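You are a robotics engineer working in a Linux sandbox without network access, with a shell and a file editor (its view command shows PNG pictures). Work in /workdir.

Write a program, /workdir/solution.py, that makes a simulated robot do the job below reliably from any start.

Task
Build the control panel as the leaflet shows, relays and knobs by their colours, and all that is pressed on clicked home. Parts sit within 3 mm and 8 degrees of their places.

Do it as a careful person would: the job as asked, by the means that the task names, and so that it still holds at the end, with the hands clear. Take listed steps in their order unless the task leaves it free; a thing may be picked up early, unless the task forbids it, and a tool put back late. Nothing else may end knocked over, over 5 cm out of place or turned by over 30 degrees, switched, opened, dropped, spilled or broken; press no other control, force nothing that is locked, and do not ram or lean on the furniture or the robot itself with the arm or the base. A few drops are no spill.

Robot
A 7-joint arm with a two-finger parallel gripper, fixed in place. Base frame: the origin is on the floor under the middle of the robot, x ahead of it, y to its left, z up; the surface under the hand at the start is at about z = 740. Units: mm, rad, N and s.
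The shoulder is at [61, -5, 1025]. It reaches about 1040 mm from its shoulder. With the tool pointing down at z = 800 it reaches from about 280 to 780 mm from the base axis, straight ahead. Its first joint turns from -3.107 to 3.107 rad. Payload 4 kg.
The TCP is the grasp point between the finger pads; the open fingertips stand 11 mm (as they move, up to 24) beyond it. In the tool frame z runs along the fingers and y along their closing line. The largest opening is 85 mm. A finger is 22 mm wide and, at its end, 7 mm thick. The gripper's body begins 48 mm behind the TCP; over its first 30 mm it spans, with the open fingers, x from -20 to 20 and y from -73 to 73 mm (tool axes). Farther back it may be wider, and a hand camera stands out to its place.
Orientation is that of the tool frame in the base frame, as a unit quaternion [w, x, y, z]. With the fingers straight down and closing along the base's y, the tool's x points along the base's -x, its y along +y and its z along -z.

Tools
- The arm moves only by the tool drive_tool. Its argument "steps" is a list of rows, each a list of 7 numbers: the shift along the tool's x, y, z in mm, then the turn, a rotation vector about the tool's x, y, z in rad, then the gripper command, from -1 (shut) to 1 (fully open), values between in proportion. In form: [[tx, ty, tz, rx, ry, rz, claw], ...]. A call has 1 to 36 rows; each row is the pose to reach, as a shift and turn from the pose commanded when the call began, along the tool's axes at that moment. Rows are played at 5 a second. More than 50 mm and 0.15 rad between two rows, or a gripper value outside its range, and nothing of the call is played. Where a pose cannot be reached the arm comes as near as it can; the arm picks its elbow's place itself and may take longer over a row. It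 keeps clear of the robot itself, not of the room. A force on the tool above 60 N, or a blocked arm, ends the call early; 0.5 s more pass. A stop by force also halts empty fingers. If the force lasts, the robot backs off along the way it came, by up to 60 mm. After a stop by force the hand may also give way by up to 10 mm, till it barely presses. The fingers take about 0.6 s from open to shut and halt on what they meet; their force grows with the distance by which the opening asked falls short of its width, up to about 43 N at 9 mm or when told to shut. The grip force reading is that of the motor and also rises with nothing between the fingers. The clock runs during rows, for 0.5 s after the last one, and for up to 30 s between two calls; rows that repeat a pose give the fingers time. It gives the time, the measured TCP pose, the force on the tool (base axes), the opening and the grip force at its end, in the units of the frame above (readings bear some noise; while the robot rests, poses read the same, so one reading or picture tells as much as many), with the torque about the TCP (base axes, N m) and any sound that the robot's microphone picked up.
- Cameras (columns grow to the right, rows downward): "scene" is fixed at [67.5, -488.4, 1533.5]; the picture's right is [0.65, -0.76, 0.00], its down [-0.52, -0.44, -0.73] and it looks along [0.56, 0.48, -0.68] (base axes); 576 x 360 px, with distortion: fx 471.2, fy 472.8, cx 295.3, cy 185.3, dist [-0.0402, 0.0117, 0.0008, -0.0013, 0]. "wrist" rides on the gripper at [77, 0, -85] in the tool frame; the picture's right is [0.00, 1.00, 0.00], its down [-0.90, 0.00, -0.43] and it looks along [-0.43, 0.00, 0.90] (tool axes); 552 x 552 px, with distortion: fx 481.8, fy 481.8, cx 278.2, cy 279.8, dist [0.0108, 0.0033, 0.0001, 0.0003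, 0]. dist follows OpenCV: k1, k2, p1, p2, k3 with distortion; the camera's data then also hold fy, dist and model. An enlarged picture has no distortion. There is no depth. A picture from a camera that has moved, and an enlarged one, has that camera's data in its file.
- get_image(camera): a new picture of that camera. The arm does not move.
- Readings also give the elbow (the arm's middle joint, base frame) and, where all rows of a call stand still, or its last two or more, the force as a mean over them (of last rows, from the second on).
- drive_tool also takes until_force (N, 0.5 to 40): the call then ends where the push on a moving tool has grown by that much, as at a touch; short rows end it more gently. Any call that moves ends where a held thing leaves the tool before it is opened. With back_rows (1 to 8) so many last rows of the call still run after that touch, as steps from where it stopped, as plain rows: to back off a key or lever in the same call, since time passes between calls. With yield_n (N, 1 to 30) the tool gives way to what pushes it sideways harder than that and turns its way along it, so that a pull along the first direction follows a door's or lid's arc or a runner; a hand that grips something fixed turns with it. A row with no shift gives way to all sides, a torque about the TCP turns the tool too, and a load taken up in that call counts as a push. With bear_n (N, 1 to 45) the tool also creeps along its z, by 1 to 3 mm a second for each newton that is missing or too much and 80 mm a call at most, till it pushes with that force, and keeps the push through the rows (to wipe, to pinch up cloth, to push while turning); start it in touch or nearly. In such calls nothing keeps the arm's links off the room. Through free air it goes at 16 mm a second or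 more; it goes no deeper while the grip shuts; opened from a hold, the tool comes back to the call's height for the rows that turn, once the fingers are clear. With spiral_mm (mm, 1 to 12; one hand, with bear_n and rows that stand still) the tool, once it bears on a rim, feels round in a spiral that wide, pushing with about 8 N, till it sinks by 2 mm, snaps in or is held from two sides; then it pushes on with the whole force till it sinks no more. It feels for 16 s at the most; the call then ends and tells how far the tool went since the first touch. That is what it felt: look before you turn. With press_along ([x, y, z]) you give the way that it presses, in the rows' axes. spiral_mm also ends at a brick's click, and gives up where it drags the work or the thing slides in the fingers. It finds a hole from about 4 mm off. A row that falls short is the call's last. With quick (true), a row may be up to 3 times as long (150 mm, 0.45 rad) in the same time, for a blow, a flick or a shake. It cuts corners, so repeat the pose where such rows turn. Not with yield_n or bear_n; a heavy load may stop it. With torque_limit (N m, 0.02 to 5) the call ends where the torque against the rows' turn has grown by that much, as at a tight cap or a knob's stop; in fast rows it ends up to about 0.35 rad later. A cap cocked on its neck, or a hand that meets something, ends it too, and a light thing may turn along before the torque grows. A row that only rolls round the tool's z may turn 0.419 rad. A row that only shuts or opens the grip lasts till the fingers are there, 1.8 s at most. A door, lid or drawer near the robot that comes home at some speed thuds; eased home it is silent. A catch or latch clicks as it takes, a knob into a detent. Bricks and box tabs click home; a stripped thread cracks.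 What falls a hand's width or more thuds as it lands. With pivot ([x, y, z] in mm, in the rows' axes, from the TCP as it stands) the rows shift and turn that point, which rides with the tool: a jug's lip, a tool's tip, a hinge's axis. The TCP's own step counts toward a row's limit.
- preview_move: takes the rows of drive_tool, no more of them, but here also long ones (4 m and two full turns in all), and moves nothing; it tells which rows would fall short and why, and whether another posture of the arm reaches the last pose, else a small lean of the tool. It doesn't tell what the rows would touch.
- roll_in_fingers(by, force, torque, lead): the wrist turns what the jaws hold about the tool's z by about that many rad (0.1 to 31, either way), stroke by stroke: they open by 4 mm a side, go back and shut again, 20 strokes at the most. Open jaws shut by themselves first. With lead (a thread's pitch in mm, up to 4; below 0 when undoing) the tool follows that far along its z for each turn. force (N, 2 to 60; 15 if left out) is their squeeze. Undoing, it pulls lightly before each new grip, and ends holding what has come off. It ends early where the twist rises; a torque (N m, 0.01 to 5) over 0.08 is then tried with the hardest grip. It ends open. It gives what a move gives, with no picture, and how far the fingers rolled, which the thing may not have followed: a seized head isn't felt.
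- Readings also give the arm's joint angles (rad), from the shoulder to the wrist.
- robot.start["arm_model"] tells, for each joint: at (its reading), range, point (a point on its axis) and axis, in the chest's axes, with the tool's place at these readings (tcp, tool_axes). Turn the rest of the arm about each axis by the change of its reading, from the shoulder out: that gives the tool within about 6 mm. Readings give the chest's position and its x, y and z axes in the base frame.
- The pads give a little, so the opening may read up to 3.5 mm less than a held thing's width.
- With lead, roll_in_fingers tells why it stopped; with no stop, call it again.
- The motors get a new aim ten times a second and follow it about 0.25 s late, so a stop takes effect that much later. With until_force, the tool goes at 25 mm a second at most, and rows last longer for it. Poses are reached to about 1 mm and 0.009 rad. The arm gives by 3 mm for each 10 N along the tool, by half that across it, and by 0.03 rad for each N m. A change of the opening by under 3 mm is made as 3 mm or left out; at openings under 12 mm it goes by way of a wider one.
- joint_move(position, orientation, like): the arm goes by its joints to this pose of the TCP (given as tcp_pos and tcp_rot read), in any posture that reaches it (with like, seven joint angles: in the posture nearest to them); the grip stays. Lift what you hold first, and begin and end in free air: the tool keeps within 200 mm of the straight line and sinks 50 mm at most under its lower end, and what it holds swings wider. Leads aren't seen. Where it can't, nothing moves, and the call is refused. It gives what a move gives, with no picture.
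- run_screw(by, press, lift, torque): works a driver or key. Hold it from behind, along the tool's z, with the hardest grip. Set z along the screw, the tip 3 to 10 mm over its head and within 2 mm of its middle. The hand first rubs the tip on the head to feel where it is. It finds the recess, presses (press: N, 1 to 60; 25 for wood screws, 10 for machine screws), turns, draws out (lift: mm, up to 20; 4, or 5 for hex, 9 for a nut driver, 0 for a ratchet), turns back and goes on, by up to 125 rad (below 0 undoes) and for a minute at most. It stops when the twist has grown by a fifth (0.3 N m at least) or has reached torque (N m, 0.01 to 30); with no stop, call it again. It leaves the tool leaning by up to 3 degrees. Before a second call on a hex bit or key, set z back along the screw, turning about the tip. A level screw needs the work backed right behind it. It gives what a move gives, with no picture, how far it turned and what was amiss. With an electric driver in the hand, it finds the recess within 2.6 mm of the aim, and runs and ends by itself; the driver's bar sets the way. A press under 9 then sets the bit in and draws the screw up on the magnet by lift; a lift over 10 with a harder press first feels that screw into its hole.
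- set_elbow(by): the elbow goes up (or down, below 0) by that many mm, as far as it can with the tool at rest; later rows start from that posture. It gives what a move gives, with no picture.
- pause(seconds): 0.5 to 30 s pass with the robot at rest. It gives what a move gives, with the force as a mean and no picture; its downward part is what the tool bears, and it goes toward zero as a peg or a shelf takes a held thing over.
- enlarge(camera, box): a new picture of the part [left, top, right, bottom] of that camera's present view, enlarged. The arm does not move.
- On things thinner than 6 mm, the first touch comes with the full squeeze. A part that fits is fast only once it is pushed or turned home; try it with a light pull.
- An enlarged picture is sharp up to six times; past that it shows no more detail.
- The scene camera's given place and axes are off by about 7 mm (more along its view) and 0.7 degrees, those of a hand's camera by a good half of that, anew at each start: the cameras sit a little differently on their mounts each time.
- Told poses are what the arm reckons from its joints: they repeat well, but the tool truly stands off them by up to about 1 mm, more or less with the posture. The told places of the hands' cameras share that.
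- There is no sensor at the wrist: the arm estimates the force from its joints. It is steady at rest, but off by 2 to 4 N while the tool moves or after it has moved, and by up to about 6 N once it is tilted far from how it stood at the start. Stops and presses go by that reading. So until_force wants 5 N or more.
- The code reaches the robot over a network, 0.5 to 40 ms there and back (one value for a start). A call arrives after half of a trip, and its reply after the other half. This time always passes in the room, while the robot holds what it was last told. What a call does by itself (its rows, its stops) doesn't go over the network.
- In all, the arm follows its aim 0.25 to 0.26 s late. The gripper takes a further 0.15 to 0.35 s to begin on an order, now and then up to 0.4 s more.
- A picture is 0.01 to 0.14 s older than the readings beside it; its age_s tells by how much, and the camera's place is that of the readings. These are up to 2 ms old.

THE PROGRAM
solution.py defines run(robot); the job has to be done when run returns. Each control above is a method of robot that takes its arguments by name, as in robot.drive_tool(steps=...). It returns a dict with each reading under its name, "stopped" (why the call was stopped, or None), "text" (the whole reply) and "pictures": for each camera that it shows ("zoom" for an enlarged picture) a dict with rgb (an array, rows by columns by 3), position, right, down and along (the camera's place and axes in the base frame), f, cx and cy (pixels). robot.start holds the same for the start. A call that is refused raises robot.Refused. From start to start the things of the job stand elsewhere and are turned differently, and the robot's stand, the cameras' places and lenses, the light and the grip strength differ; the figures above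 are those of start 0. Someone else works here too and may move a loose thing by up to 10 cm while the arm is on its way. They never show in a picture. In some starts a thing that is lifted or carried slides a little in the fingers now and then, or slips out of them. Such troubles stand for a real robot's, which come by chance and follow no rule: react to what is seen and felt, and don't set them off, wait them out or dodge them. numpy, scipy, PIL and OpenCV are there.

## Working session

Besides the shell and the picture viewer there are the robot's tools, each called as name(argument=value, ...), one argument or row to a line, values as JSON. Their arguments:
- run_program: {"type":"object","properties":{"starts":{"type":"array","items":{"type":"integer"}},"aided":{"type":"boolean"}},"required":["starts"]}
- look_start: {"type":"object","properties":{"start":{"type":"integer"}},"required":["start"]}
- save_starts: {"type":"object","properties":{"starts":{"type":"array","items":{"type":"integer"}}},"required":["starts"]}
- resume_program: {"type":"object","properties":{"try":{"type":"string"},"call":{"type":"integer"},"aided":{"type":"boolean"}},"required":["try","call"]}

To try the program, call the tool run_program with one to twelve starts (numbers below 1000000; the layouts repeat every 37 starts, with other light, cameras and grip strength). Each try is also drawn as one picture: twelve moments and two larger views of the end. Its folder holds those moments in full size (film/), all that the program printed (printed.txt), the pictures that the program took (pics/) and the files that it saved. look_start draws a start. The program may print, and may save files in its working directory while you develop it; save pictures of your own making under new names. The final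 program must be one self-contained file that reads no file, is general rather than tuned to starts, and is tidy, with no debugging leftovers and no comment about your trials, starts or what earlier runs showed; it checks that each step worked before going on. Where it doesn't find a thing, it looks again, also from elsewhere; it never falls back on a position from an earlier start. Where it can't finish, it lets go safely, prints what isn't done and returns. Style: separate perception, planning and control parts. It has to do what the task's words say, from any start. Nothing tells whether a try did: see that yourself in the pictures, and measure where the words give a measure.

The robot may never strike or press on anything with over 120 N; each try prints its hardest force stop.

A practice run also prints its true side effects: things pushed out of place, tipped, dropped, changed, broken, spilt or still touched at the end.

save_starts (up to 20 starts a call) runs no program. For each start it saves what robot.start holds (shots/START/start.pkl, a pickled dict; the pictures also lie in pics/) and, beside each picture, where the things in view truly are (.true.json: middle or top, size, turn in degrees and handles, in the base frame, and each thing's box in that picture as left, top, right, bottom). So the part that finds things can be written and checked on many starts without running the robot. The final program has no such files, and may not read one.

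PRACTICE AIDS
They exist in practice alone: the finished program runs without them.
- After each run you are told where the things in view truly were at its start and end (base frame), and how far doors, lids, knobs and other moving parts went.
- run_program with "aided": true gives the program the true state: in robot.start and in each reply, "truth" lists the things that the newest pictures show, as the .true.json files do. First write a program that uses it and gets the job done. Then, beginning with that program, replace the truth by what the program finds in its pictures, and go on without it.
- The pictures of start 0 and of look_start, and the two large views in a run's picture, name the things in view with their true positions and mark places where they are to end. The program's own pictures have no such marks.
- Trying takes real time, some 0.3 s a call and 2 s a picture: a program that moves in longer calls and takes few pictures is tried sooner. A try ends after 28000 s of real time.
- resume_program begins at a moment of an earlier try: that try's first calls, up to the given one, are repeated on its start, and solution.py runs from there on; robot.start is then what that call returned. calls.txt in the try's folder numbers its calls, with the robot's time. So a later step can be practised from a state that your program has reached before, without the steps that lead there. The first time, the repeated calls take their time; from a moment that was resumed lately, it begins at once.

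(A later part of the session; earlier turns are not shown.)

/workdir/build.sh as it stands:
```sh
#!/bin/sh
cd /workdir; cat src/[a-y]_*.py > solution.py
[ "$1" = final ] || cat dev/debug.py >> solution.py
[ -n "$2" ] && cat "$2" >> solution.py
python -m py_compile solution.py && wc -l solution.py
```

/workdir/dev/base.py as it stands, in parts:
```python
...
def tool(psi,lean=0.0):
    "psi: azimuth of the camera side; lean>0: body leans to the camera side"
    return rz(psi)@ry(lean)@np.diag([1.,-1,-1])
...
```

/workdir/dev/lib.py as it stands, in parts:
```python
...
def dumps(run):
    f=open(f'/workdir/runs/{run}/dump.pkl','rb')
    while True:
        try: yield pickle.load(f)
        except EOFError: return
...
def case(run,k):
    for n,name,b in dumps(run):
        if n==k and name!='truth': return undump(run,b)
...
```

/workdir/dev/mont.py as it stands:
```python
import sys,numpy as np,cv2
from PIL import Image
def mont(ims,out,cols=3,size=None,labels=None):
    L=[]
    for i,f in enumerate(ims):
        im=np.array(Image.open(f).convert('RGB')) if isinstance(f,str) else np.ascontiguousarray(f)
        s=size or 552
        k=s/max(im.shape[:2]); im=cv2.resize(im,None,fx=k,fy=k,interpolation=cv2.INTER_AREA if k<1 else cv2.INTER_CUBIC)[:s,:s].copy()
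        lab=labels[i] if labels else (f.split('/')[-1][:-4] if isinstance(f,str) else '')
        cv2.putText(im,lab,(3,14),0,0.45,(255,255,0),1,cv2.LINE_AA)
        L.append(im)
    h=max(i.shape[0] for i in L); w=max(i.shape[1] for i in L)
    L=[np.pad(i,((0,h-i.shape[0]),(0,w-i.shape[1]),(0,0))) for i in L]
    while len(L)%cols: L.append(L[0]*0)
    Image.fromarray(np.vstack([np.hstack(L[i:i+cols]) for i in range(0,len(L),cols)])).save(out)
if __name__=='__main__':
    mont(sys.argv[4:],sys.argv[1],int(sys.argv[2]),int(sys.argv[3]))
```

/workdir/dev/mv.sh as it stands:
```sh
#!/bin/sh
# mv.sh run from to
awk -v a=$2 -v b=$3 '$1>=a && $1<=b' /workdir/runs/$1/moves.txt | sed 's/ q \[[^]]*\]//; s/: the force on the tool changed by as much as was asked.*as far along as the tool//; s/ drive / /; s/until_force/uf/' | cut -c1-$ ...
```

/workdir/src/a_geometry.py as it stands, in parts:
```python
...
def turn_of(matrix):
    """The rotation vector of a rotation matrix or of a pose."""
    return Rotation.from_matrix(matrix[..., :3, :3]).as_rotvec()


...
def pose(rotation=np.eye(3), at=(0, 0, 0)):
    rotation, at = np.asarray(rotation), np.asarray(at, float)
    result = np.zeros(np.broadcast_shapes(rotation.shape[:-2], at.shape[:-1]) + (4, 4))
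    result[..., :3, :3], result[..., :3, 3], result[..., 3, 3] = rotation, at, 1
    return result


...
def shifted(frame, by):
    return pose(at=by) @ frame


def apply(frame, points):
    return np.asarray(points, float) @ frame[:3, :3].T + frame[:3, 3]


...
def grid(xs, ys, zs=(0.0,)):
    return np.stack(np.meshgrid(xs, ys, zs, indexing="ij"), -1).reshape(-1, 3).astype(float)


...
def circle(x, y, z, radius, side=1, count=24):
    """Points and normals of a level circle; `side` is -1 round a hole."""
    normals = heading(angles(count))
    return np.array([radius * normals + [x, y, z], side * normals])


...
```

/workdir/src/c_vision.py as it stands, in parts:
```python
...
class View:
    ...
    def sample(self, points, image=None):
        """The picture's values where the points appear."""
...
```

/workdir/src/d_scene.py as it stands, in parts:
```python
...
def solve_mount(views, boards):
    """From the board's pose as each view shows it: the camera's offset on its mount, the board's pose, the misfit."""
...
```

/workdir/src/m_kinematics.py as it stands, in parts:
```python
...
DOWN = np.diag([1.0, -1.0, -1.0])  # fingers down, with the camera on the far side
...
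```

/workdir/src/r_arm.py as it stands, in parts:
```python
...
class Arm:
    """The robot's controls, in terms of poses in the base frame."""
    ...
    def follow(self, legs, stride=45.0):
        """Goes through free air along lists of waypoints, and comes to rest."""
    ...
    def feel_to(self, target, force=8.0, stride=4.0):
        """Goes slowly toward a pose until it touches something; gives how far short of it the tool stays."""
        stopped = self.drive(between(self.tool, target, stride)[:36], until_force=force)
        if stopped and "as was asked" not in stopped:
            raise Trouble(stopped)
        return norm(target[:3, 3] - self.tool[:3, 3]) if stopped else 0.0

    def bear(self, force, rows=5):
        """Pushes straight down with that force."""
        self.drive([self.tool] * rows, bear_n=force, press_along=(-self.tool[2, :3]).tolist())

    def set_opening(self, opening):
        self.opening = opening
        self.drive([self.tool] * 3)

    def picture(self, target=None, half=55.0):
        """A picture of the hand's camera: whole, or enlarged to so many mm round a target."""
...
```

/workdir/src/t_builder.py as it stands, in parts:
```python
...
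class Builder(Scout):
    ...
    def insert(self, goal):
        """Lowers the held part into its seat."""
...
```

View /tmp/a.png

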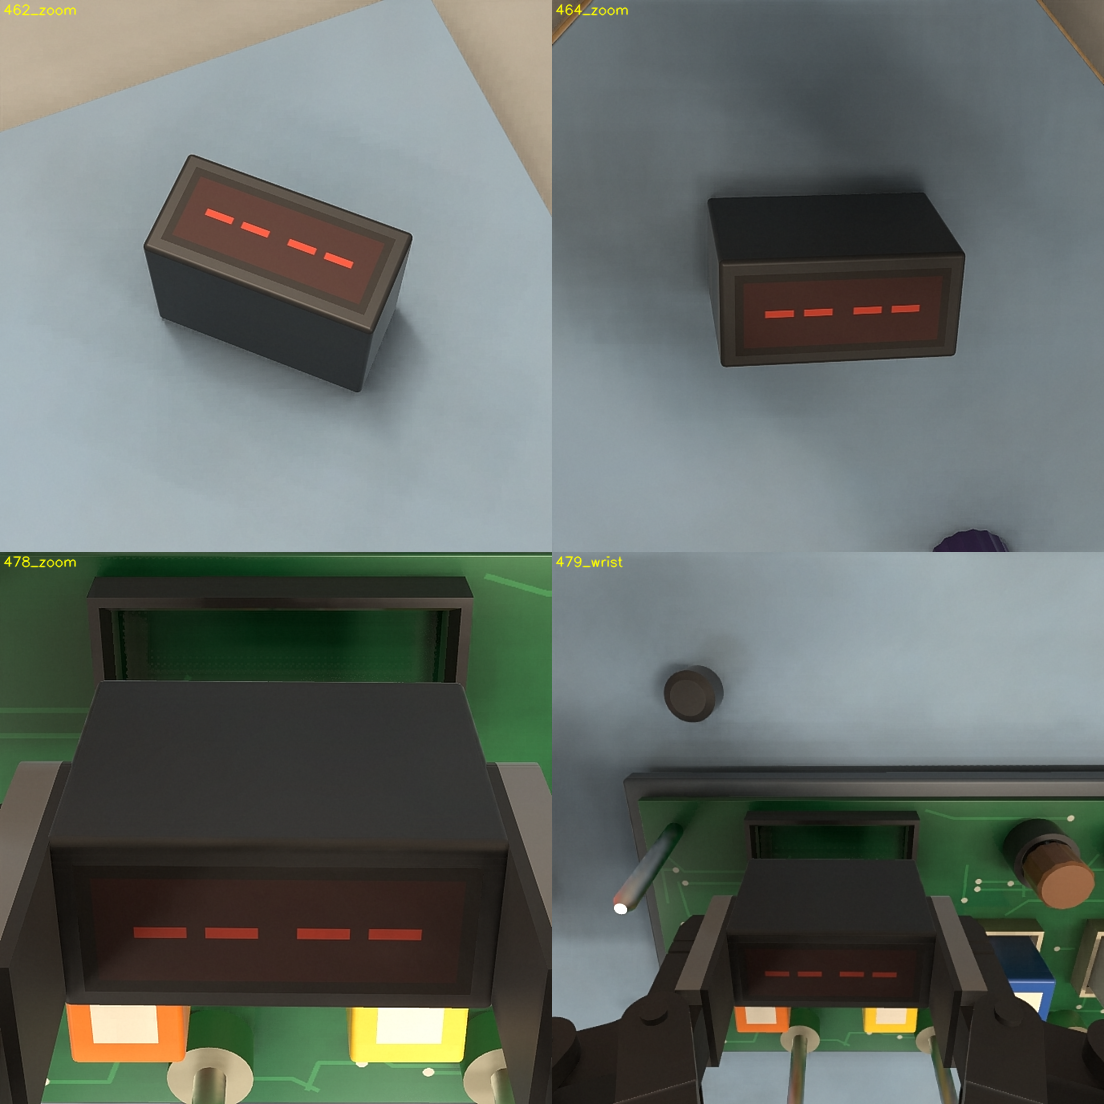

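View /workdir/runs/003_start0/leafbig.png

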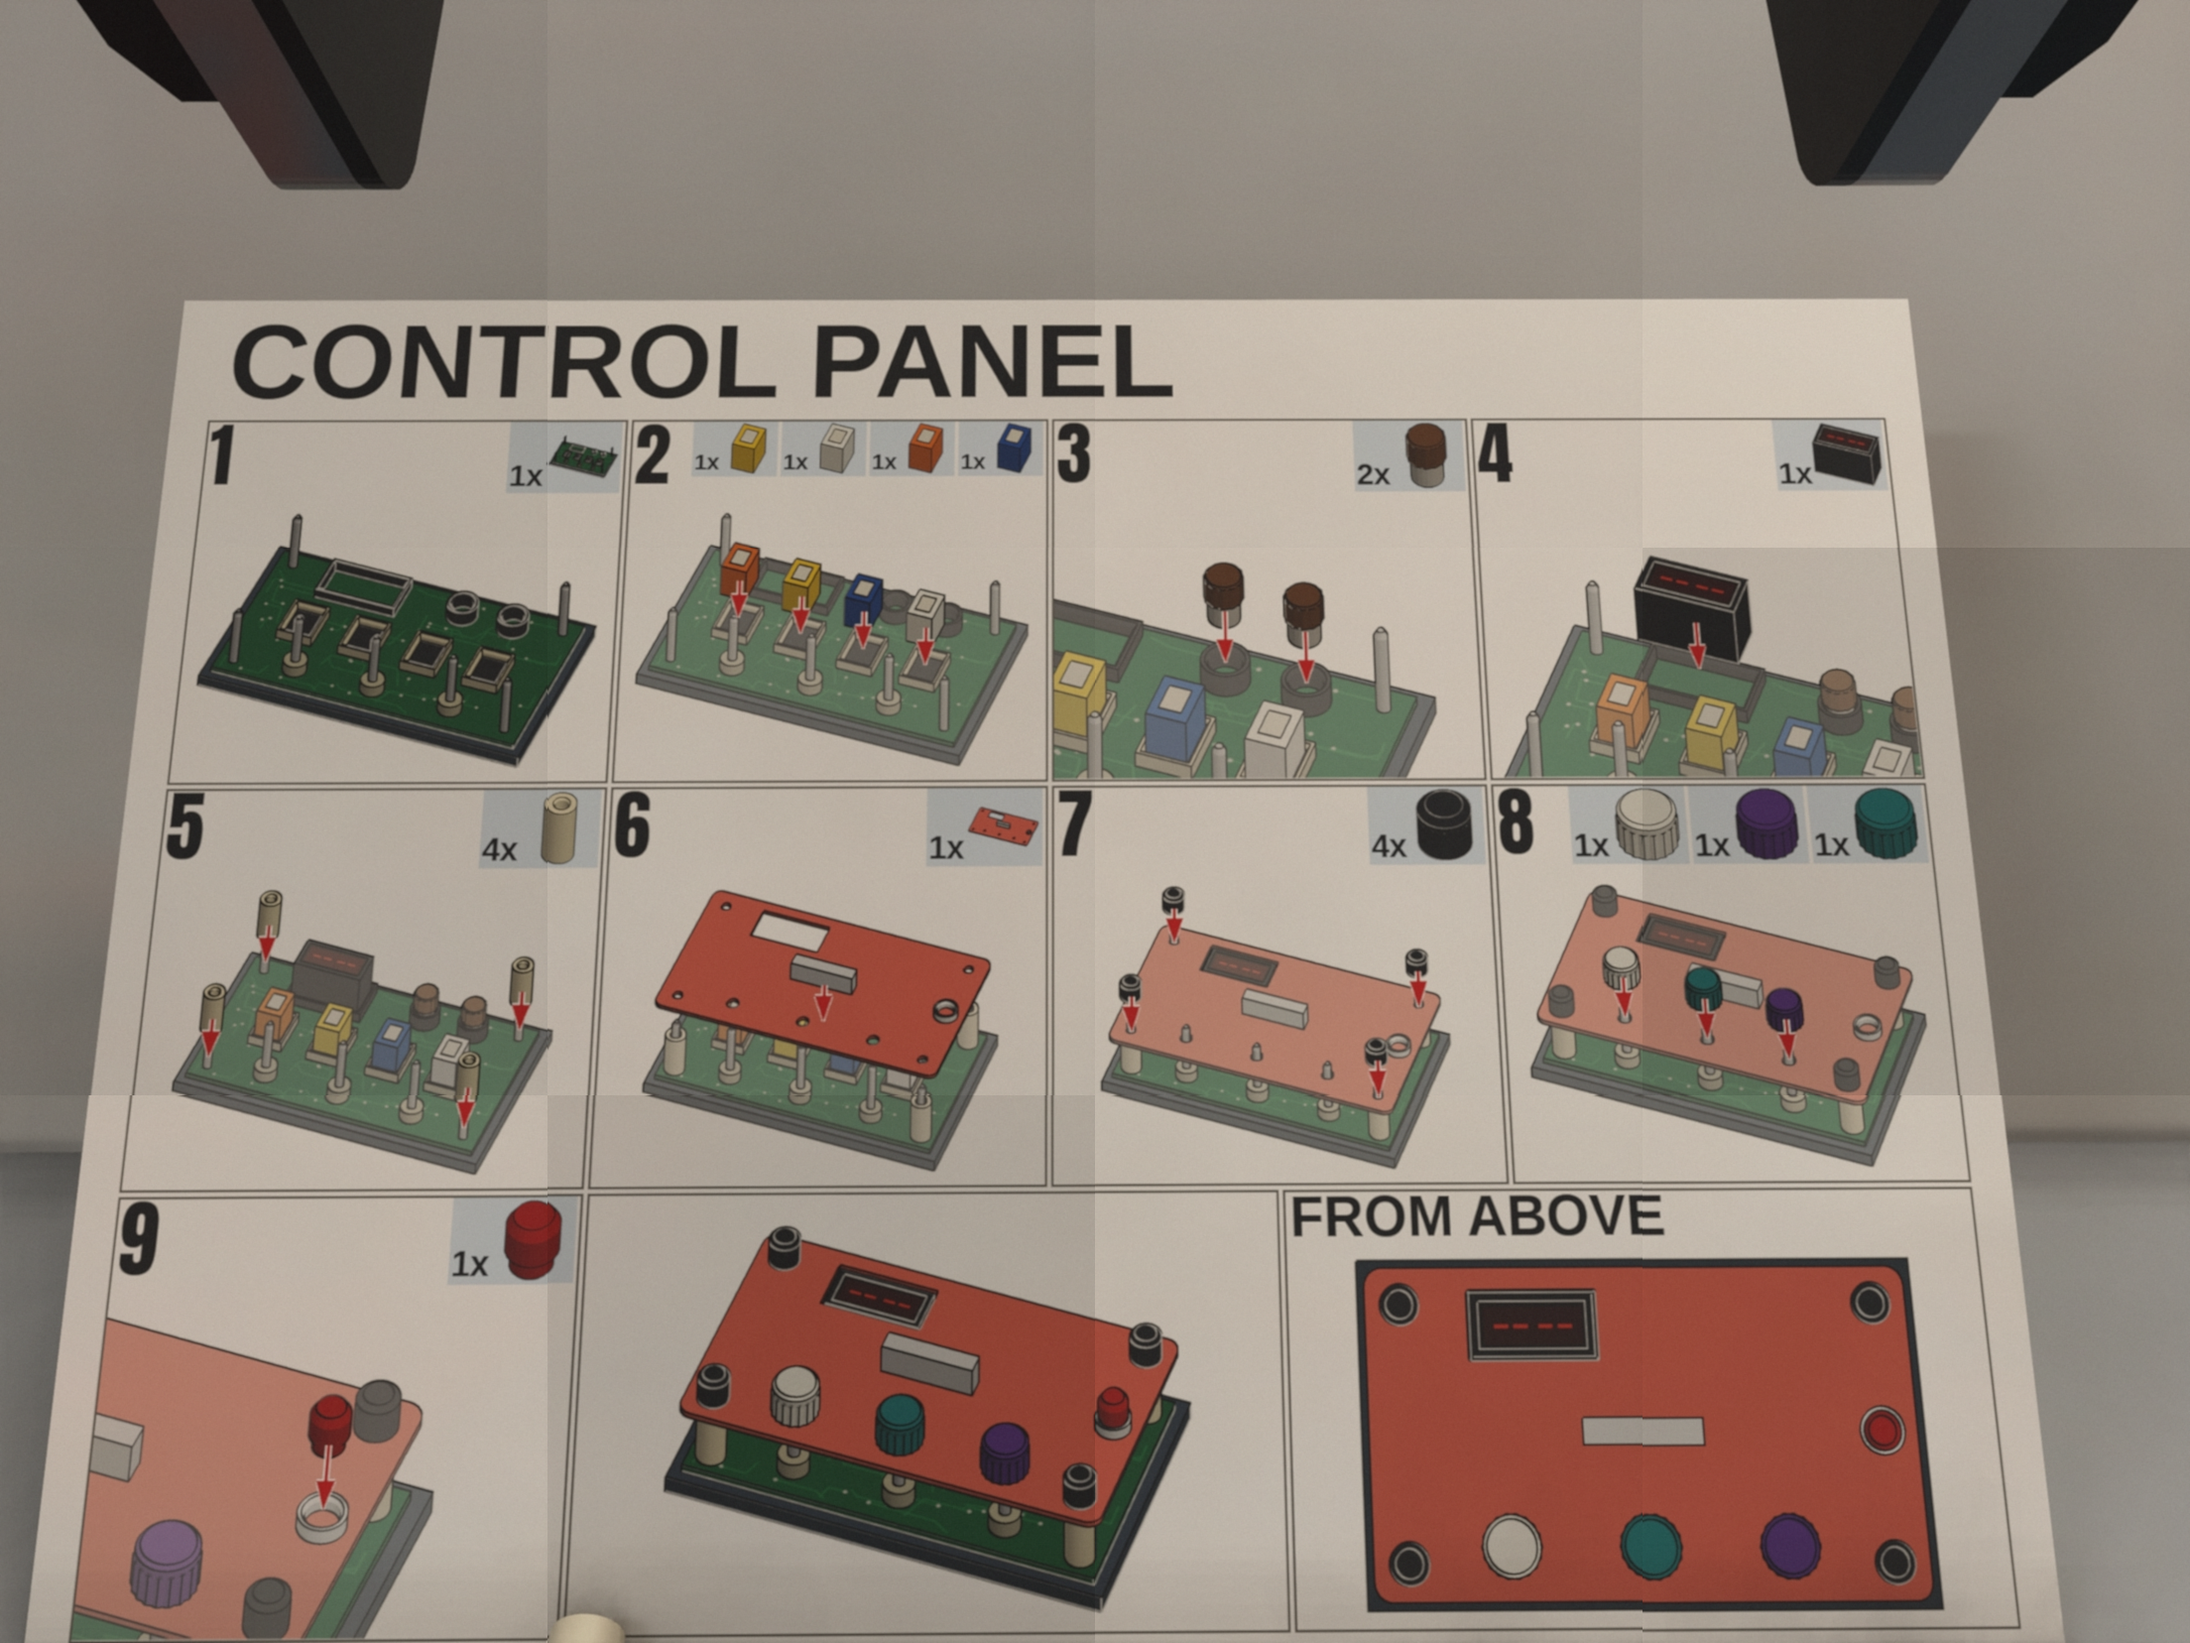

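```bash
cd /workdir && cat > /tmp/t.py <<'E'
import sys; sys.path.insert(0,'dev'); exec(open('dev/lib.py').read())
r='012_start5'
k=[n for n,name,b in dumps(r) if name=='solve_mount'][0]
(views,boards),_=case(r,k); M,B,_=solve_mount(views,boards); print(B)
ims=[]
for v in views: v.frame=v.told@M
for z in (24,26,28):
  for v in [views[i] for i in (1,2,3,4)]:
    P=apply(B,grid(np.arange(60,16,-0.125),np.arange(78,6,-0.125),[z])).reshape(352,576,3)
    im=(v.sample(P,v.rgb.astype(np.float32))*2).clip(0,255).astype(np.uint8).copy()
    for hx,hy in ((15.45,28.45),(13.7,26.7)):
        for sx in (1,-1):
          for y in range(20,70,8): cv2.circle(im,(int((78-y)*8),int((60-38-sx*hx)*8)),1,(255,0,0),-1)
          for x in range(28,52,8): cv2.circle(im,(int((78-42-sx*hy)*8),int((60-x)*8)),1,(255,0,0),-1)
    ims.append(im)
mont(ims,'/tmp/a.png',4,480)
E
python /tmp/t.py
```

```text
[[  1.    -0.     0.   633.03]
 [  0.     1.     0.   107.23]
 [  0.     0.     1.   750.34]
 [  0.     0.     0.     1.  ]]
```

View /tmp/a.png

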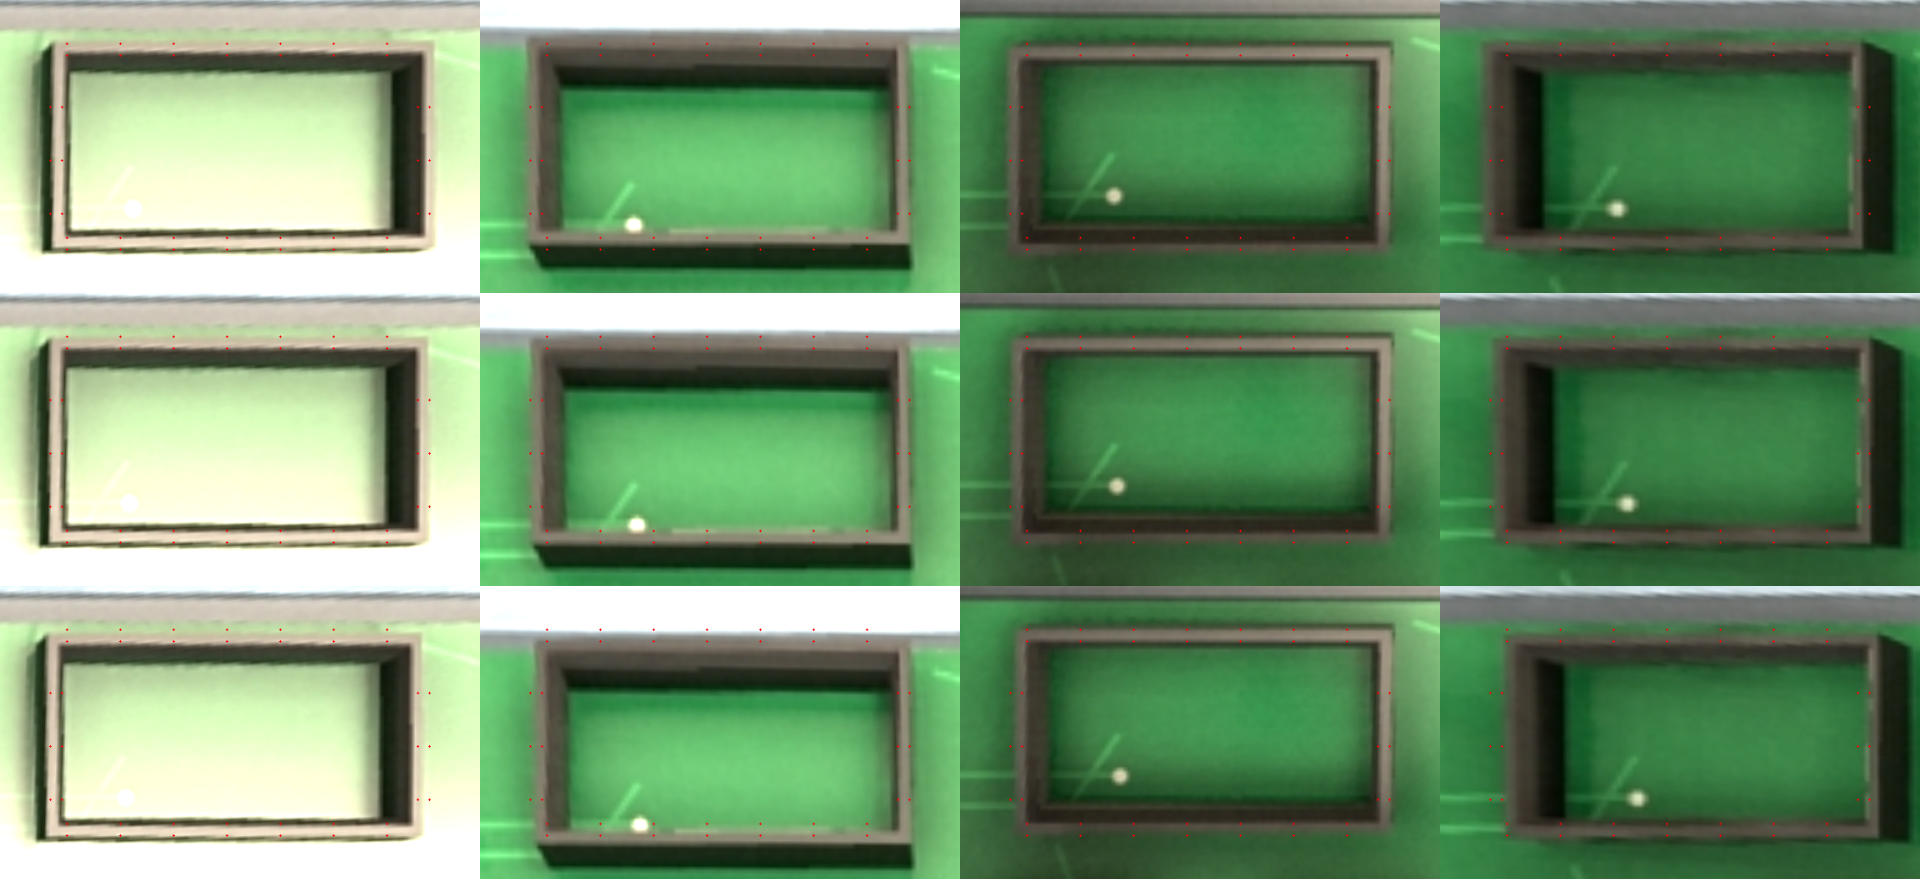

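```bash
cd /workdir && dev/mv.sh 012_start5 455 942 | grep -B1 "stopped" | grep -v "^--" | awk '{gsub(/[\[\],]/,""); print}' | grep -E " 6[67][0-9]\.[0-9] 1[45]" | sed "s/{'uf': 8}//; s/gap.*//" | paste - - | head -30; grep -E "look_in_hand|sight_seat" runs/012_start5/log.txt | grep -B1 sight | tail -34 | head -18 | grep -v "^--" | cut -c1-130
```

```text
485 710s 1  668.5 149.7 815.2 F -1.1 -2.5 1.0 	486 711s 7  670.5 149.8 809.6 F 0.5 -0.7 3.3 
489 714s 1  670.5 149.1 815.1 F -1.4 -1.3 -1.0 	490 716s 7  670.6 149.8 809.6 F 0.7 -2.0 1.7 
493 718s 1  667.8 149.1 815.1 F 0.4 -1.4 -1.0 	494 720s 7  669.6 149.5 810.6 F 0.8 -2.3 0.6 
497 722s 1  669.7 147.8 815.3 F -0.7 -0.3 -0.4 	498 724s 7  670.0 149.7 809.4 F -0.1 -0.4 3.0 
501 727s 1  669.2 150.3 814.9 F -1.4 -0.5 -1.1 	502 728s 7  670.0 149.9 809.2 F -0.3 -2.4 2.7 
533 769s 1  668.7 149.5 815.3 F -1.3 -1.7 -0.6 	534 770s 7  670.7 149.5 813.1 F -1.0 -2.6 0.2 
537 772s 1  671.0 148.8 814.4 F -2.2 -1.5 0.3 	538 774s 7  670.9 149.3 812.2 F -1.7 -1.7 2.1 
541 776s 1  668.1 149.4 815.7 F 1.4 -3.5 -2.3 	542 778s 8  670.0 149.4 812.2 F 2.6 -1.1 1.0 
545 781s 1  669.5 148.8 814.8 F -0.8 -2.1 -0.3 	546 782s 7  670.7 149.3 812.0 F 1.6 0.5 2.8 
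548 784s 1  668.9 150.7 814.9 F -1.5 -1.0 -0.6 	549 785s 7  670.4 149.5 812.3 F 0.8 -1.4 1.3 
580 825s 1  669.5 149.2 815.5 F -0.5 -2.8 0.3 	581 827s 7  669.6 149.3 810.1 F -1.0 -2.1 1.4 
584 829s 1  670.2 149.2 816.2 F -2.0 -1.7 -0.4 	585 831s 8  669.8 149.3 810.0 F -1.1 -2.9 1.3 
588 834s 1  667.1 149.0 815.1 F -1.8 -0.9 -0.4 	589 835s 7  669.8 149.6 810.3 F -0.5 -2.6 2.5 
592 838s 1  668.8 148.2 815.0 F -0.9 -1.5 -1.0 	593 839s 7  669.5 148.9 811.0 F -0.2 1.5 1.6 
596 842s 1  669.0 150.4 815.8 F -1.2 -3.4 0.0 	597 843s 8  669.9 149.3 810.1 F -1.0 -2.3 2.7 
628 884s 1  668.3 149.0 815.1 F -1.1 -2.1 -0.3 	629 886s 7  669.1 149.5 809.8 F -1.8 -2.5 1.1 
632 888s 1  670.5 150.0 815.2 F -1.9 -2.5 -0.8 	633 890s 7  669.3 149.3 810.0 F -0.5 -0.6 3.0 
636 892s 1  667.8 149.6 814.3 F 0.3 -1.5 -0.7 	637 894s 7  668.9 149.3 810.7 F 1.9 -2.9 1.6 
640 896s 1  668.8 148.4 815.5 F 0.0 -2.2 -0.9 	641 898s 7  669.4 149.4 809.6 F -1.6 -1.7 2.6 
644 901s 1  668.6 150.6 816.0 F -0.5 -2.3 -0.5 	645 902s 8  669.1 149.5 810.0 F -1.0 -2.1 2.3 
676 944s 1  669.2 149.3 814.9 F -0.1 -1.1 -1.0 	677 945s 7  669.6 149.1 809.3 F -2.7 -1.5 1.6 
680 948s 1  670.2 148.7 814.3 F -1.1 -2.2 -1.4 	681 949s 7  669.7 149.5 809.8 F -1.9 -3.0 1.7 
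684 952s 1  667.4 149.2 814.3 F -0.1 -1.8 -0.2 	685 953s 7  668.9 149.5 810.4 F -0.2 -2.8 -0.2 
688 956s 1  670.4 147.9 815.0 F -1.3 0.0 0.7 	689 958s 7  669.6 149.2 809.1 F -0.1 -1.3 3.0 
692 960s 1  669.6 150.0 814.7 F -1.2 -2.4 0.5 	693 962s 7  669.7 149.5 809.5 F -0.9 -2.4 2.8 
724 1003s 1  668.0 148.9 815.8 F 0.0 -0.7 -0.1 	725 1004s 7  669.5 149.2 811.0 F -0.8 -1.3 2.6 
728 1007s 1  669.3 149.7 815.4 F -1.1 -1.4 0.0 	729 1009s 7  669.6 149.3 810.8 F -2.5 -1.6 2.5 
732 1011s 1  666.5 149.0 815.1 F 0.2 -2.0 -0.2 	733 1013s 7  669.1 149.3 811.0 F 2.0 -2.4 2.3 
736 1016s 1  668.1 148.3 815.9 F -0.1 -1.2 0.1 	737 1017s 7  669.4 149.4 811.1 F 0.5 0.4 2.2 
740 1020s 1  668.3 150.6 815.3 F -1.5 -2.7 0.7 	741 1022s 7  669.2 149.0 810.6 F -0.5 -1.2 3.1 
[379 564s] sight_seat ([673.1  43.3 781.8]r[  0.    0.  -14.9]) -> [674.1  43.6 781.8]r[  0.    0.  -14.9] 0.0s
[433 648s] look_in_hand () -> <timer module [-0.3  0.1 19.9] z[-0. -0. -1.] 0.90> 0.0s
[434 648s] sight_seat ([671.  149.3 786.3]r[  -0.    -0.  -179.9]) -> [670.5 149.4 786.3]r[  -0.    -0.  -179.9] 0.0s
[481 707s] look_in_hand () -> <timer module [ 1.3  0.  16.5] z[ 0.  0. -1.] 0.89> 0.0s
[482 707s] sight_seat ([671.  149.3 786.3]r[  -0.    -0.  -179.9]) -> [670.3 149.2 786.3]r[  -0.    -0.  -179.9] 0.0s
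[529 766s] look_in_hand () -> <timer module [ 2.   0.1 17.4] z[ 0.03  0.   -1.  ] 0.80> 0.0s
[530 766s] sight_seat ([671.  149.3 786.3]r[  -0.    -0.  -179.9]) -> [670.  149.2 786.3]r[  -0.    -0.  -179.9] 0.0s
[576 822s] look_in_hand () -> <timer module [ 1.6  0.  17.1] z[ 0.  0. -1.] 0.88> 0.0s
[577 822s] sight_seat ([671.  149.3 786.3]r[  -0.    -0.  -179.9]) -> [670.1 149.2 786.3]r[  -0.    -0.  -179.9] 0.0s
[624 881s] look_in_hand () -> <timer module [ 2.4  0.1 16.9] z[ 0. -0. -1.] 0.93> 0.0s
[625 881s] sight_seat ([671.  149.3 786.3]r[  -0.    -0.  -179.9]) -> [671.  149.3 786.3]r[  -0.    -0.  -179.9] 0.0s
[672 941s] look_in_hand () -> <timer module [ 1.9  0.1 16.1] z[ 0.  0. -1.] 0.90> 0.0s
```

```bash
cd /workdir && cat > /tmp/x.py <<'E'
def _run(robot):
    arm = Arm(robot); arm.opening = 0
    for f in (5, 10, 15, 20, 25):
        arm.bear(f); print(f, arm.tool[:3,3], arm.force, arm.clicks, turn_of(arm.tool@pose(DOWN))*1000)
        arm.picture(apply(arm.tool, 30*Z), 40)
E
./build.sh dev /tmp/x.py; sed -n 436,439p runs/012_start5/calls.txt | cut -c1-100
```

```text
1603 solution.py
436 649.7 s drive_tool
437 650.4 s drive_tool
438 652.2 s drive_tool
439 653.3 s drive_tool
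```

resume_program(
  try="012_start5",
  call=438,
)

```text
start 5: the program ran to its end; ended at 652 s after 0 calls; force stops 0; side effects: panel timer is still touched; picture: runs/013_start5/film.png
truly, at the start (base frame, mm): spacer pillar middle [492.0, 214.0, 767.0], turned -118.0 degrees; spacer pillar middle [562.0, 498.0, 767.0], turned 91.0 degrees; spacer pillar middle [589.0, 453.0, 767.0], turned 139.0 degrees; spacer pillar middle [458.0, 469.0, 767.0], turned 11.0 degrees; faceplate middle [693.0, 379.0, 769.0], turned -90.0 degrees; blue relay middle [670.0, -45.0, 759.0], turned 78.0 degrees; orange relay middle [711.0, -119.0, 763.0], turned -90.0 degrees; white relay middle [672.0, -146.0, 759.0], turned 8.0 degrees; yellow relay middle [677.0, -201.0, 759.0], turned -171.0 degrees; fuse carrier middle [425.0, 138.0, 748.0], turned -160.0 degrees; fuse carrier middle [503.0, -159.0, 758.0], turned -28.0 degrees; timer module middle [558.0, -266.0, 762.0], turned 20.0 degrees; retaining cap middle [532.0, 233.0, 757.0], turned -33.0 degrees; retaining cap middle [540.0, 414.0, 757.0], turned 27.0 degrees; retaining cap middle [452.0, 503.0, 757.0], turned -29.0 degrees; retaining cap middle [724.0, 194.0, 757.0], turned -63.0 degrees
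truly, at the end (base frame, mm): spacer pillar middle [492.0, 214.0, 767.0], turned -118.0 degrees; spacer pillar middle [562.0, 498.0, 767.0], turned 91.0 degrees; spacer pillar middle [589.0, 453.0, 767.0], turned 139.0 degrees; spacer pillar middle [458.0, 469.0, 767.0], turned 11.0 degrees; faceplate middle [693.0, 379.0, 769.0], turned -90.0 degrees; blue relay middle [628.0, 85.0, 783.0], turned -90.0 degrees; orange relay middle [628.0, 173.0, 783.0], turned -90.0 degrees; white relay middle [628.0, 41.0, 783.0], turned -90.0 degrees; yellow relay middle [628.0, 129.0, 783.0], turned -90.0 degrees; fuse carrier middle [674.0, 44.0, 781.0], turned 104.0 degrees; fuse carrier middle [674.0, 80.0, 781.0], turned -44.0 degrees; timer module middle [672.0, 150.0, 793.0], turned -90.0 degrees; retaining cap middle [532.0, 233.0, 757.0], turned -33.0 degrees; retaining cap middle [540.0, 414.0, 757.0], turned 27.0 degrees; retaining cap middle [452.0, 503.0, 757.0], turned -29.0 degrees; retaining cap middle [724.0, 194.0, 757.0], turned -63.0 degrees
Traceback (most recent call last):
  File "solution.py", line 1596, in run
    try: _run(_Robot(robot))
         ~~~~^^^^^^^^^^^^^^^
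  File "solution.py", line 1600, in _run
    arm = Arm(robot); arm.opening = 0
  File "solution.py", line 1140, in __init__
    self.lens, self.mount = robot.start["pictures"]["wrist"], np.eye(4)
                            ~~~~~~~~~~~~~~~~~~~~~~~^^^^^^^^^
KeyError: 'wrist'

cpu 0
```

```bash
cd /workdir && cat > /tmp/x.py <<'E'
def _run(robot):
    robot.start['pictures'] = robot.get_image(camera='wrist')['pictures']
    arm = Arm(robot); arm.opening = 0
    for f in (5, 10, 15, 20, 25):
        arm.bear(f); print(f, arm.tool[:3,3], arm.force, arm.clicks, turn_of(arm.tool@pose(DOWN))*1000)
        arm.picture(apply(arm.tool, 30*Z), 40)
E
./build.sh dev /tmp/x.py
```

```text
1604 solution.py
```

resume_program(
  try="012_start5",
  call=438,
)

```text
start 5: the program ran to its end; ended at 660 s after 11 calls; force stops 0; side effects: panel timer is still touched; picture: runs/014_start5/film.png
truly, at the start (base frame, mm): spacer pillar middle [492.0, 214.0, 767.0], turned -118.0 degrees; spacer pillar middle [562.0, 498.0, 767.0], turned 91.0 degrees; spacer pillar middle [589.0, 453.0, 767.0], turned 139.0 degrees; spacer pillar middle [458.0, 469.0, 767.0], turned 11.0 degrees; faceplate middle [693.0, 379.0, 769.0], turned -90.0 degrees; blue relay middle [670.0, -45.0, 759.0], turned 78.0 degrees; orange relay middle [711.0, -119.0, 763.0], turned -90.0 degrees; white relay middle [672.0, -146.0, 759.0], turned 8.0 degrees; yellow relay middle [677.0, -201.0, 759.0], turned -171.0 degrees; fuse carrier middle [425.0, 138.0, 748.0], turned -160.0 degrees; fuse carrier middle [503.0, -159.0, 758.0], turned -28.0 degrees; timer module middle [558.0, -266.0, 762.0], turned 20.0 degrees; retaining cap middle [532.0, 233.0, 757.0], turned -33.0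 degrees; retaining cap middle [540.0, 414.0, 757.0], turned 27.0 degrees; retaining cap middle [452.0, 503.0, 757.0], turned -29.0 degrees; retaining cap middle [724.0, 194.0, 757.0], turned -63.0 degrees
truly, at the end (base frame, mm): spacer pillar middle [492.0, 214.0, 767.0], turned -118.0 degrees; spacer pillar middle [562.0, 498.0, 767.0], turned 91.0 degrees; spacer pillar middle [589.0, 453.0, 767.0], turned 139.0 degrees; spacer pillar middle [458.0, 469.0, 767.0], turned 11.0 degrees; faceplate middle [693.0, 379.0, 769.0], turned -90.0 degrees; blue relay middle [628.0, 85.0, 783.0], turned -90.0 degrees; orange relay middle [628.0, 173.0, 783.0], turned -90.0 degrees; white relay middle [628.0, 41.0, 783.0], turned -90.0 degrees; yellow relay middle [628.0, 129.0, 783.0], turned -90.0 degrees; fuse carrier middle [674.0, 44.0, 781.0], turned 104.0 degrees; fuse carrier middle [674.0, 80.0, 781.0], turned -44.0 degrees; timer module middle [672.0, 150.0, 789.0], turned -90.0 degrees; retaining cap middle [532.0, 233.0, 757.0], turned -33.0 degrees; retaining cap middle [540.0, 414.0, 757.0], turned 27.0 degrees; retaining cap middle [452.0, 503.0, 757.0], turned -29.0 degrees; retaining cap middle [724.0, 194.0, 757.0], turned -63.0 degrees
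5 [672.8 149.8 812.6] [1.7 0.1 3.8] 0 [-2. -2. -2.]
10 [672.4 150.  811.4] [-0.2 -0.5  8. ] 0 [-2. -4. -2.]
15 [672.4 150.  811. ] [-2.3 -1.1 13.4] 0 [ 0. -4. -2.]
20 [672.6 150.  810.4] [-4.3 -1.7 18.5] 0 [ 0. -6. -4.]
25 [672.7 149.8 809. ] [-6.2 -2.6 23.1] 0 [-2. -6. -4.]
cpu 0
```

```bash
cd /workdir && cat > /tmp/x.py <<'E'
def _run(robot):
    robot.start['pictures'] = robot.get_image(camera='wrist')['pictures']
    arm = Arm(robot); arm.opening = 0
    for f in (10, 10, 10, 15, 15, 15, 20, 20, 20, 25, 25, 30, 30, 35, 40):
        arm.bear(f, 10); print(f, arm.tool[:3,3], arm.force, arm.clicks)
        if arm.clicks: break
    arm.picture(apply(arm.tool, 30*Z), 40)
E
./build.sh dev /tmp/x.py
```

```text
1605 solution.py
```

resume_program(
  try="012_start5",
  call=438,
)

```text
start 5: the program ran to its end; ended at 687 s after 16 calls; force stops 0; side effects: panel timer is still touched; picture: runs/015_start5/film.png
truly, at the start (base frame, mm): spacer pillar middle [492.0, 214.0, 767.0], turned -118.0 degrees; spacer pillar middle [562.0, 498.0, 767.0], turned 91.0 degrees; spacer pillar middle [589.0, 453.0, 767.0], turned 139.0 degrees; spacer pillar middle [458.0, 469.0, 767.0], turned 11.0 degrees; faceplate middle [693.0, 379.0, 769.0], turned -90.0 degrees; blue relay middle [670.0, -45.0, 759.0], turned 78.0 degrees; orange relay middle [711.0, -119.0, 763.0], turned -90.0 degrees; white relay middle [672.0, -146.0, 759.0], turned 8.0 degrees; yellow relay middle [677.0, -201.0, 759.0], turned -171.0 degrees; fuse carrier middle [425.0, 138.0, 748.0], turned -160.0 degrees; fuse carrier middle [503.0, -159.0, 758.0], turned -28.0 degrees; timer module middle [558.0, -266.0, 762.0], turned 20.0 degrees; retaining cap middle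 [532.0, 233.0, 757.0], turned -33.0 degrees; retaining cap middle [540.0, 414.0, 757.0], turned 27.0 degrees; retaining cap middle [452.0, 503.0, 757.0], turned -29.0 degrees; retaining cap middle [724.0, 194.0, 757.0], turned -63.0 degrees
truly, at the end (base frame, mm): spacer pillar middle [492.0, 214.0, 767.0], turned -118.0 degrees; spacer pillar middle [562.0, 498.0, 767.0], turned 91.0 degrees; spacer pillar middle [589.0, 453.0, 767.0], turned 139.0 degrees; spacer pillar middle [458.0, 469.0, 767.0], turned 11.0 degrees; faceplate middle [693.0, 379.0, 769.0], turned -90.0 degrees; blue relay middle [628.0, 86.0, 783.0], turned -90.0 degrees; orange relay middle [628.0, 174.0, 783.0], turned -90.0 degrees; white relay middle [629.0, 42.0, 783.0], turned -90.0 degrees; yellow relay middle [628.0, 130.0, 783.0], turned -90.0 degrees; fuse carrier middle [675.0, 44.0, 781.0], turned 104.0 degrees; fuse carrier middle [674.0, 80.0, 781.0], turned -44.0 degrees; timer module middle [672.0, 150.0, 785.0], turned -90.0 degrees; retaining cap middle [532.0, 233.0, 757.0], turned -33.0 degrees; retaining cap middle [540.0, 414.0, 757.0], turned 27.0 degrees; retaining cap middle [452.0, 503.0, 757.0], turned -29.0 degrees; retaining cap middle [724.0, 194.0, 757.0], turned -63.0 degrees
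10 [672.6 149.7 811.4] [ 0.1 -0.5  8.4] 0
10 [672.6 149.7 811.4] [-0.2 -0.6  9.5] 0
10 [672.6 149.7 811.3] [-0.3 -0.6  9.7] 0
15 [672.6 149.7 810.9] [-2.  -1.1 14. ] 0
15 [672.6 149.7 810.9] [-2.1 -1.1 14.6] 0
15 [672.6 149.7 810.9] [-2.1 -1.1 14.7] 0
20 [672.6 150.  810.4] [-3.7 -1.5 18.8] 0
20 [672.7 150.  810.4] [-3.9 -1.6 19.5] 0
20 [672.7 150.  810.4] [-3.8 -1.6 19.4] 0
25 [672.8 150.  809. ] [-5.6 -2.1 23.6] 0
25 [672.6 150.2 808.8] [-5.8 -2.1 24.5] 0
30 [672.6 149.9 808.3] [-7.1 -2.6 28.8] 0
30 [672.6 149.9 808.3] [-6.8 -2.2 29.4] 0
35 [673.  149.8 804.6] [-8.  -3.7 33.1] 1
cpu 0
```

```bash
cd /workdir && cat > /tmp/x.py <<'E'
def _run(robot):
    robot.start['pictures'] = robot.get_image(camera='wrist')['pictures']
    arm = Arm(robot); arm.opening = 0
    T = arm.tool.copy()
    arm.picture(apply(arm.tool, 30*Z), 40)
    arm.set_opening(58)
    arm.picture(apply(arm.tool, 30*Z), 40)
    arm.follow([[shifted(T, 30*Z)]], 15); arm.set_opening(12)
    arm.feel_to(shifted(T, 5*Z), 5, 1.5); print(arm.tool[:3,3], arm.force)
    for f in (5, 10, 15, 20, 25, 30, 35, 40):
        arm.bear(f, 10); print(f, arm.tool[:3,3], arm.force, arm.clicks)
        if arm.clicks: break
    arm.picture(apply(arm.tool, 40*Z), 40)
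E
./build.sh dev /tmp/x.py
```

```text
1611 solution.py
```

resume_program(
  try="012_start5",
  call=438,
)

```text
start 5: the program ran to its end; ended at 677 s after 15 calls; force stops 0; side effects: panel timer is still touched; picture: runs/016_start5/film.png
truly, at the start (base frame, mm): spacer pillar middle [492.0, 214.0, 767.0], turned -118.0 degrees; spacer pillar middle [562.0, 498.0, 767.0], turned 91.0 degrees; spacer pillar middle [589.0, 453.0, 767.0], turned 139.0 degrees; spacer pillar middle [458.0, 469.0, 767.0], turned 11.0 degrees; faceplate middle [693.0, 379.0, 769.0], turned -90.0 degrees; blue relay middle [670.0, -45.0, 759.0], turned 78.0 degrees; orange relay middle [711.0, -119.0, 763.0], turned -90.0 degrees; white relay middle [672.0, -146.0, 759.0], turned 8.0 degrees; yellow relay middle [677.0, -201.0, 759.0], turned -171.0 degrees; fuse carrier middle [425.0, 138.0, 748.0], turned -160.0 degrees; fuse carrier middle [503.0, -159.0, 758.0], turned -28.0 degrees; timer module middle [558.0, -266.0, 762.0], turned 20.0 degrees; retaining cap middle [532.0, 233.0, 757.0], turned -33.0 degrees; retaining cap middle [540.0, 414.0, 757.0], turned 27.0 degrees; retaining cap middle [452.0, 503.0, 757.0], turned -29.0 degrees; retaining cap middle [724.0, 194.0, 757.0], turned -63.0 degrees
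truly, at the end (base frame, mm): spacer pillar middle [492.0, 214.0, 767.0], turned -118.0 degrees; spacer pillar middle [562.0, 498.0, 767.0], turned 91.0 degrees; spacer pillar middle [589.0, 453.0, 767.0], turned 139.0 degrees; spacer pillar middle [458.0, 469.0, 767.0], turned 11.0 degrees; faceplate middle [693.0, 379.0, 769.0], turned -90.0 degrees; blue relay middle [628.0, 86.0, 783.0], turned -90.0 degrees; orange relay middle [628.0, 174.0, 783.0], turned -90.0 degrees; white relay middle [628.0, 42.0, 783.0], turned -90.0 degrees; yellow relay middle [628.0, 130.0, 783.0], turned -90.0 degrees; fuse carrier middle [674.0, 44.0, 781.0], turned 104.0 degrees; fuse carrier middle [674.0, 80.0, 781.0], turned -44.0 degrees; timer module middle [672.0, 150.0, 785.0], turned -90.0 degrees; retaining cap middle [532.0, 233.0, 757.0], turned -33.0 degrees; retaining cap middle [540.0, 414.0, 757.0], turned 27.0 degrees; retaining cap middle [452.0, 503.0, 757.0], turned -29.0 degrees; retaining cap middle [724.0, 194.0, 757.0], turned -63.0 degrees
[673.2 149.8 835.4] [-0.7 -1.4  1.6]
5 [673.  149.8 834.6] [-1.8 -1.9  4.3] 0
10 [673.2 149.8 833.6] [-3.5 -2.4  9.1] 0
15 [673.3 149.7 833. ] [-4.8 -3.  14.5] 0
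20 [673.3 149.8 832.5] [-6.1 -3.7 19.4] 0
25 [673.4 149.7 831.1] [-7.8 -3.6 23.8] 0
30 [673.5 149.9 830.5] [-9.3 -3.8 29.2] 0
35 [673.7 150.2 826.9] [-10.3  -4.4  33.4] 1
cpu 0
```

```bash
cd /workdir && for r in "135 147" "192 204" "249 261"; do dev/mv.sh 012_start5 $r | grep -E "uf|bear" | cut -c1-120; echo; done; grep -E "fuse" runs/012_start5/log.txt | grep look_in | cut -c1-100; dev/mv.sh 012_start5 300 396 | grep -E "uf|bear" | grep -E "\[67[0-9]" | cut -c1-120
```

```text
136 215s 6 {'uf': 8} [627.7, 129.1, 810.9] F [-0.9, -1.6, 2.2] gap 18.0 stopped in row 6 got
137 217s 5 {'bear_n': 14} [627.9, 129.1, 810.2] F [-5.0, -2.7, 13.9] gap 18.0 
138 218s 5 {'bear_n': 20} [627.9, 129.2, 810.1] F [-7.3, -3.4, 20.2] gap 18.0 
139 220s 7 {'bear_n': 2} [627.9, 129.3, 811.1] F [-0.5, -1.4, 1.7] gap 18.0 
144 228s 6 {'uf': 8} [628.3, 130.1, 821.9] F [-0.1, -1.5, 1.7] gap 0.0 stopped in row 6 got
145 229s 5 {'bear_n': 25} [628.4, 130.4, 821.0] F [-7.4, -2.7, 25.1] gap 0.0 
146 231s 5 {'bear_n': 36} [628.0, 130.3, 820.8] F [-14.6, -3.7, 37.6] gap 0.0 heard: snap
147 233s 7 {'bear_n': 2} [628.7, 129.6, 820.9] F [0.8, -1.0, 2.0] gap 0.0 

193 295s 7 {'uf': 8} [628.1, 85.6, 805.0] F [-1.1, -2.1, 2.2] gap 18.0 stopped in row 7 got
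194 297s 5 {'bear_n': 14} [628.2, 85.7, 804.3] F [-5.6, -2.7, 14.3] gap 18.0 
195 298s 5 {'bear_n': 20} [628.1, 85.6, 804.1] F [-7.0, -2.5, 20.1] gap 18.0 
196 300s 7 {'bear_n': 2} [628.0, 85.5, 805.0] F [-0.9, -2.1, 1.4] gap 18.0 
201 308s 7 {'uf': 8} [627.9, 85.5, 821.9] F [-1.0, -1.4, 2.6] gap 0.0 stopped in row 7 got
202 310s 5 {'bear_n': 25} [628.4, 85.4, 821.1] F [-8.9, -2.7, 25.4] gap 0.0 
203 311s 5 {'bear_n': 36} [627.8, 85.3, 820.4] F [-12.7, -3.0, 35.6] gap 0.0 heard: snap
204 313s 7 {'bear_n': 2} [627.7, 85.1, 821.6] F [-0.4, -0.9, 0.8] gap 0.0 

250 375s 7 {'uf': 8} [627.4, 41.8, 805.2] F [-0.5, -1.9, 0.4] gap 18.0 stopped in row 7 got
251 377s 5 {'bear_n': 14} [627.6, 41.8, 804.3] F [-5.6, -2.5, 14.0] gap 18.0 
252 378s 5 {'bear_n': 20} [627.6, 41.8, 804.2] F [-7.3, -2.6, 19.4] gap 18.0 
253 380s 7 {'bear_n': 2} [627.8, 41.7, 805.2] F [-0.8, -2.0, 1.7] gap 18.0 
258 388s 7 {'uf': 8} [628.3, 41.3, 822.0] F [-0.3, -0.2, 2.0] gap 0.0 stopped in row 7 got
259 390s 5 {'bear_n': 25} [628.6, 41.6, 821.0] F [-8.4, -1.1, 25.5] gap 0.0 
260 391s 5 {'bear_n': 36} [628.2, 41.4, 820.8] F [-12.6, -1.9, 37.3] gap 0.0 heard: snap
261 393s 7 {'bear_n': 2} [628.2, 41.2, 821.0] F [-0.3, 0.1, 1.3] gap 0.0 

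[275 416s] look_in_hand () -> <fuse carrier [ 2.8  0.  24.8] z[ 0.71  0.   -0.71] 0.83> 0.0s
[278 422s] look_in_hand () -> <fuse carrier [ 2.9 -0.  24.9] z[ 0.71  0.   -0.71] 0.87> 0.0s
[297 447s] look_in_hand () -> <fuse carrier [-1.8  0.1 25.9] z[ 0. -0. -1.] 0.91> 0.0s
[300 452s] look_in_hand () -> <fuse carrier [-1.7  0.1 26. ] z[ 0. -0. -1.] 0.85> 0.0s
[330 495s] look_in_hand () -> <fuse carrier [ 9.6  0.1 19.6] z[ 0. -1. -0.] 0.85> 0.0s
[333 499s] look_in_hand () -> <fuse carrier [ 9.6  0.1 19.6] z[ 0. -1. -0.] 0.82> 0.0s
[352 525s] look_in_hand () -> <fuse carrier [ 1.8  0.  24.8] z[ 0.79 -0.   -0.61] 0.88> 0.0s
[355 534s] look_in_hand () -> <fuse carrier [ 1.7  0.  24.7] z[ 0.79 -0.   -0.61] 0.79> 0.0s
[374 559s] look_in_hand () -> <fuse carrier [-0.3  0.1 24.5] z[ 0. -0. -1.] 0.91> 0.0s
[378 564s] look_in_hand () -> <fuse carrier [-0.7  0.1 24.3] z[ 0.01 -0.   -1.  ] 0.91> 0.0s
305 457s 9 {'uf': 8} [675.7, 80.2, 808.7] F [-1.9, -2.8, 2.8] gap 16.8 stopped in row 9 got
306 459s 5 {'bear_n': 14} [676.3, 80.0, 808.3] F [-4.0, -3.2, 14.3] gap 16.8 
307 460s 5 {'bear_n': 20} [676.3, 80.0, 808.2] F [-6.4, -3.5, 19.9] gap 16.8 
308 462s 7 {'bear_n': 2} [675.6, 80.0, 808.9] F [1.0, -0.7, 1.6] gap 16.8 
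313 470s 6 {'uf': 8} [674.5, 79.9, 820.1] F [-2.0, -2.5, 2.5] gap 0.0 stopped in row 6 got
314 471s 5 {'bear_n': 25} [675.0, 79.7, 818.9] F [-9.3, -3.4, 25.7] gap 0.0 
315 473s 5 {'bear_n': 36} [674.8, 79.7, 818.6] F [-13.3, -4.2, 36.4] gap 0.0 heard: snap
316 475s 7 {'bear_n': 2} [674.5, 79.6, 818.9] F [-1.6, -2.5, 1.5] gap 0.0 
383 570s 9 {'uf': 8} [674.7, 43.6, 807.2] F [-1.6, -1.2, 2.7] gap 16.8 stopped in row 9 got
384 571s 5 {'bear_n': 14} [675.0, 43.6, 806.8] F [-5.2, -1.4, 14.2] gap 16.8 
385 573s 5 {'bear_n': 20} [675.1, 43.8, 806.6] F [-7.6, -2.0, 20.2] gap 16.8 
386 575s 7 {'bear_n': 2} [674.4, 43.4, 807.3] F [-1.5, -0.7, 2.4] gap 16.8 
391 582s 7 {'uf': 8} [675.1, 42.9, 819.7] F [-2.9, -2.3, 7.1] gap 0.0 
392 584s 5 {'bear_n': 25} [675.3, 42.9, 819.0] F [-7.7, -3.1, 24.4] gap 0.0 
393 585s 5 {'bear_n': 36} [675.2, 42.8, 818.8] F [-12.8, -4.2, 36.6] gap 0.0 heard: snap
394 587s 7 {'bear_n': 2} [674.8, 43.1, 819.0] F [-0.2, -1.8, 0.7] gap 0.0 
```

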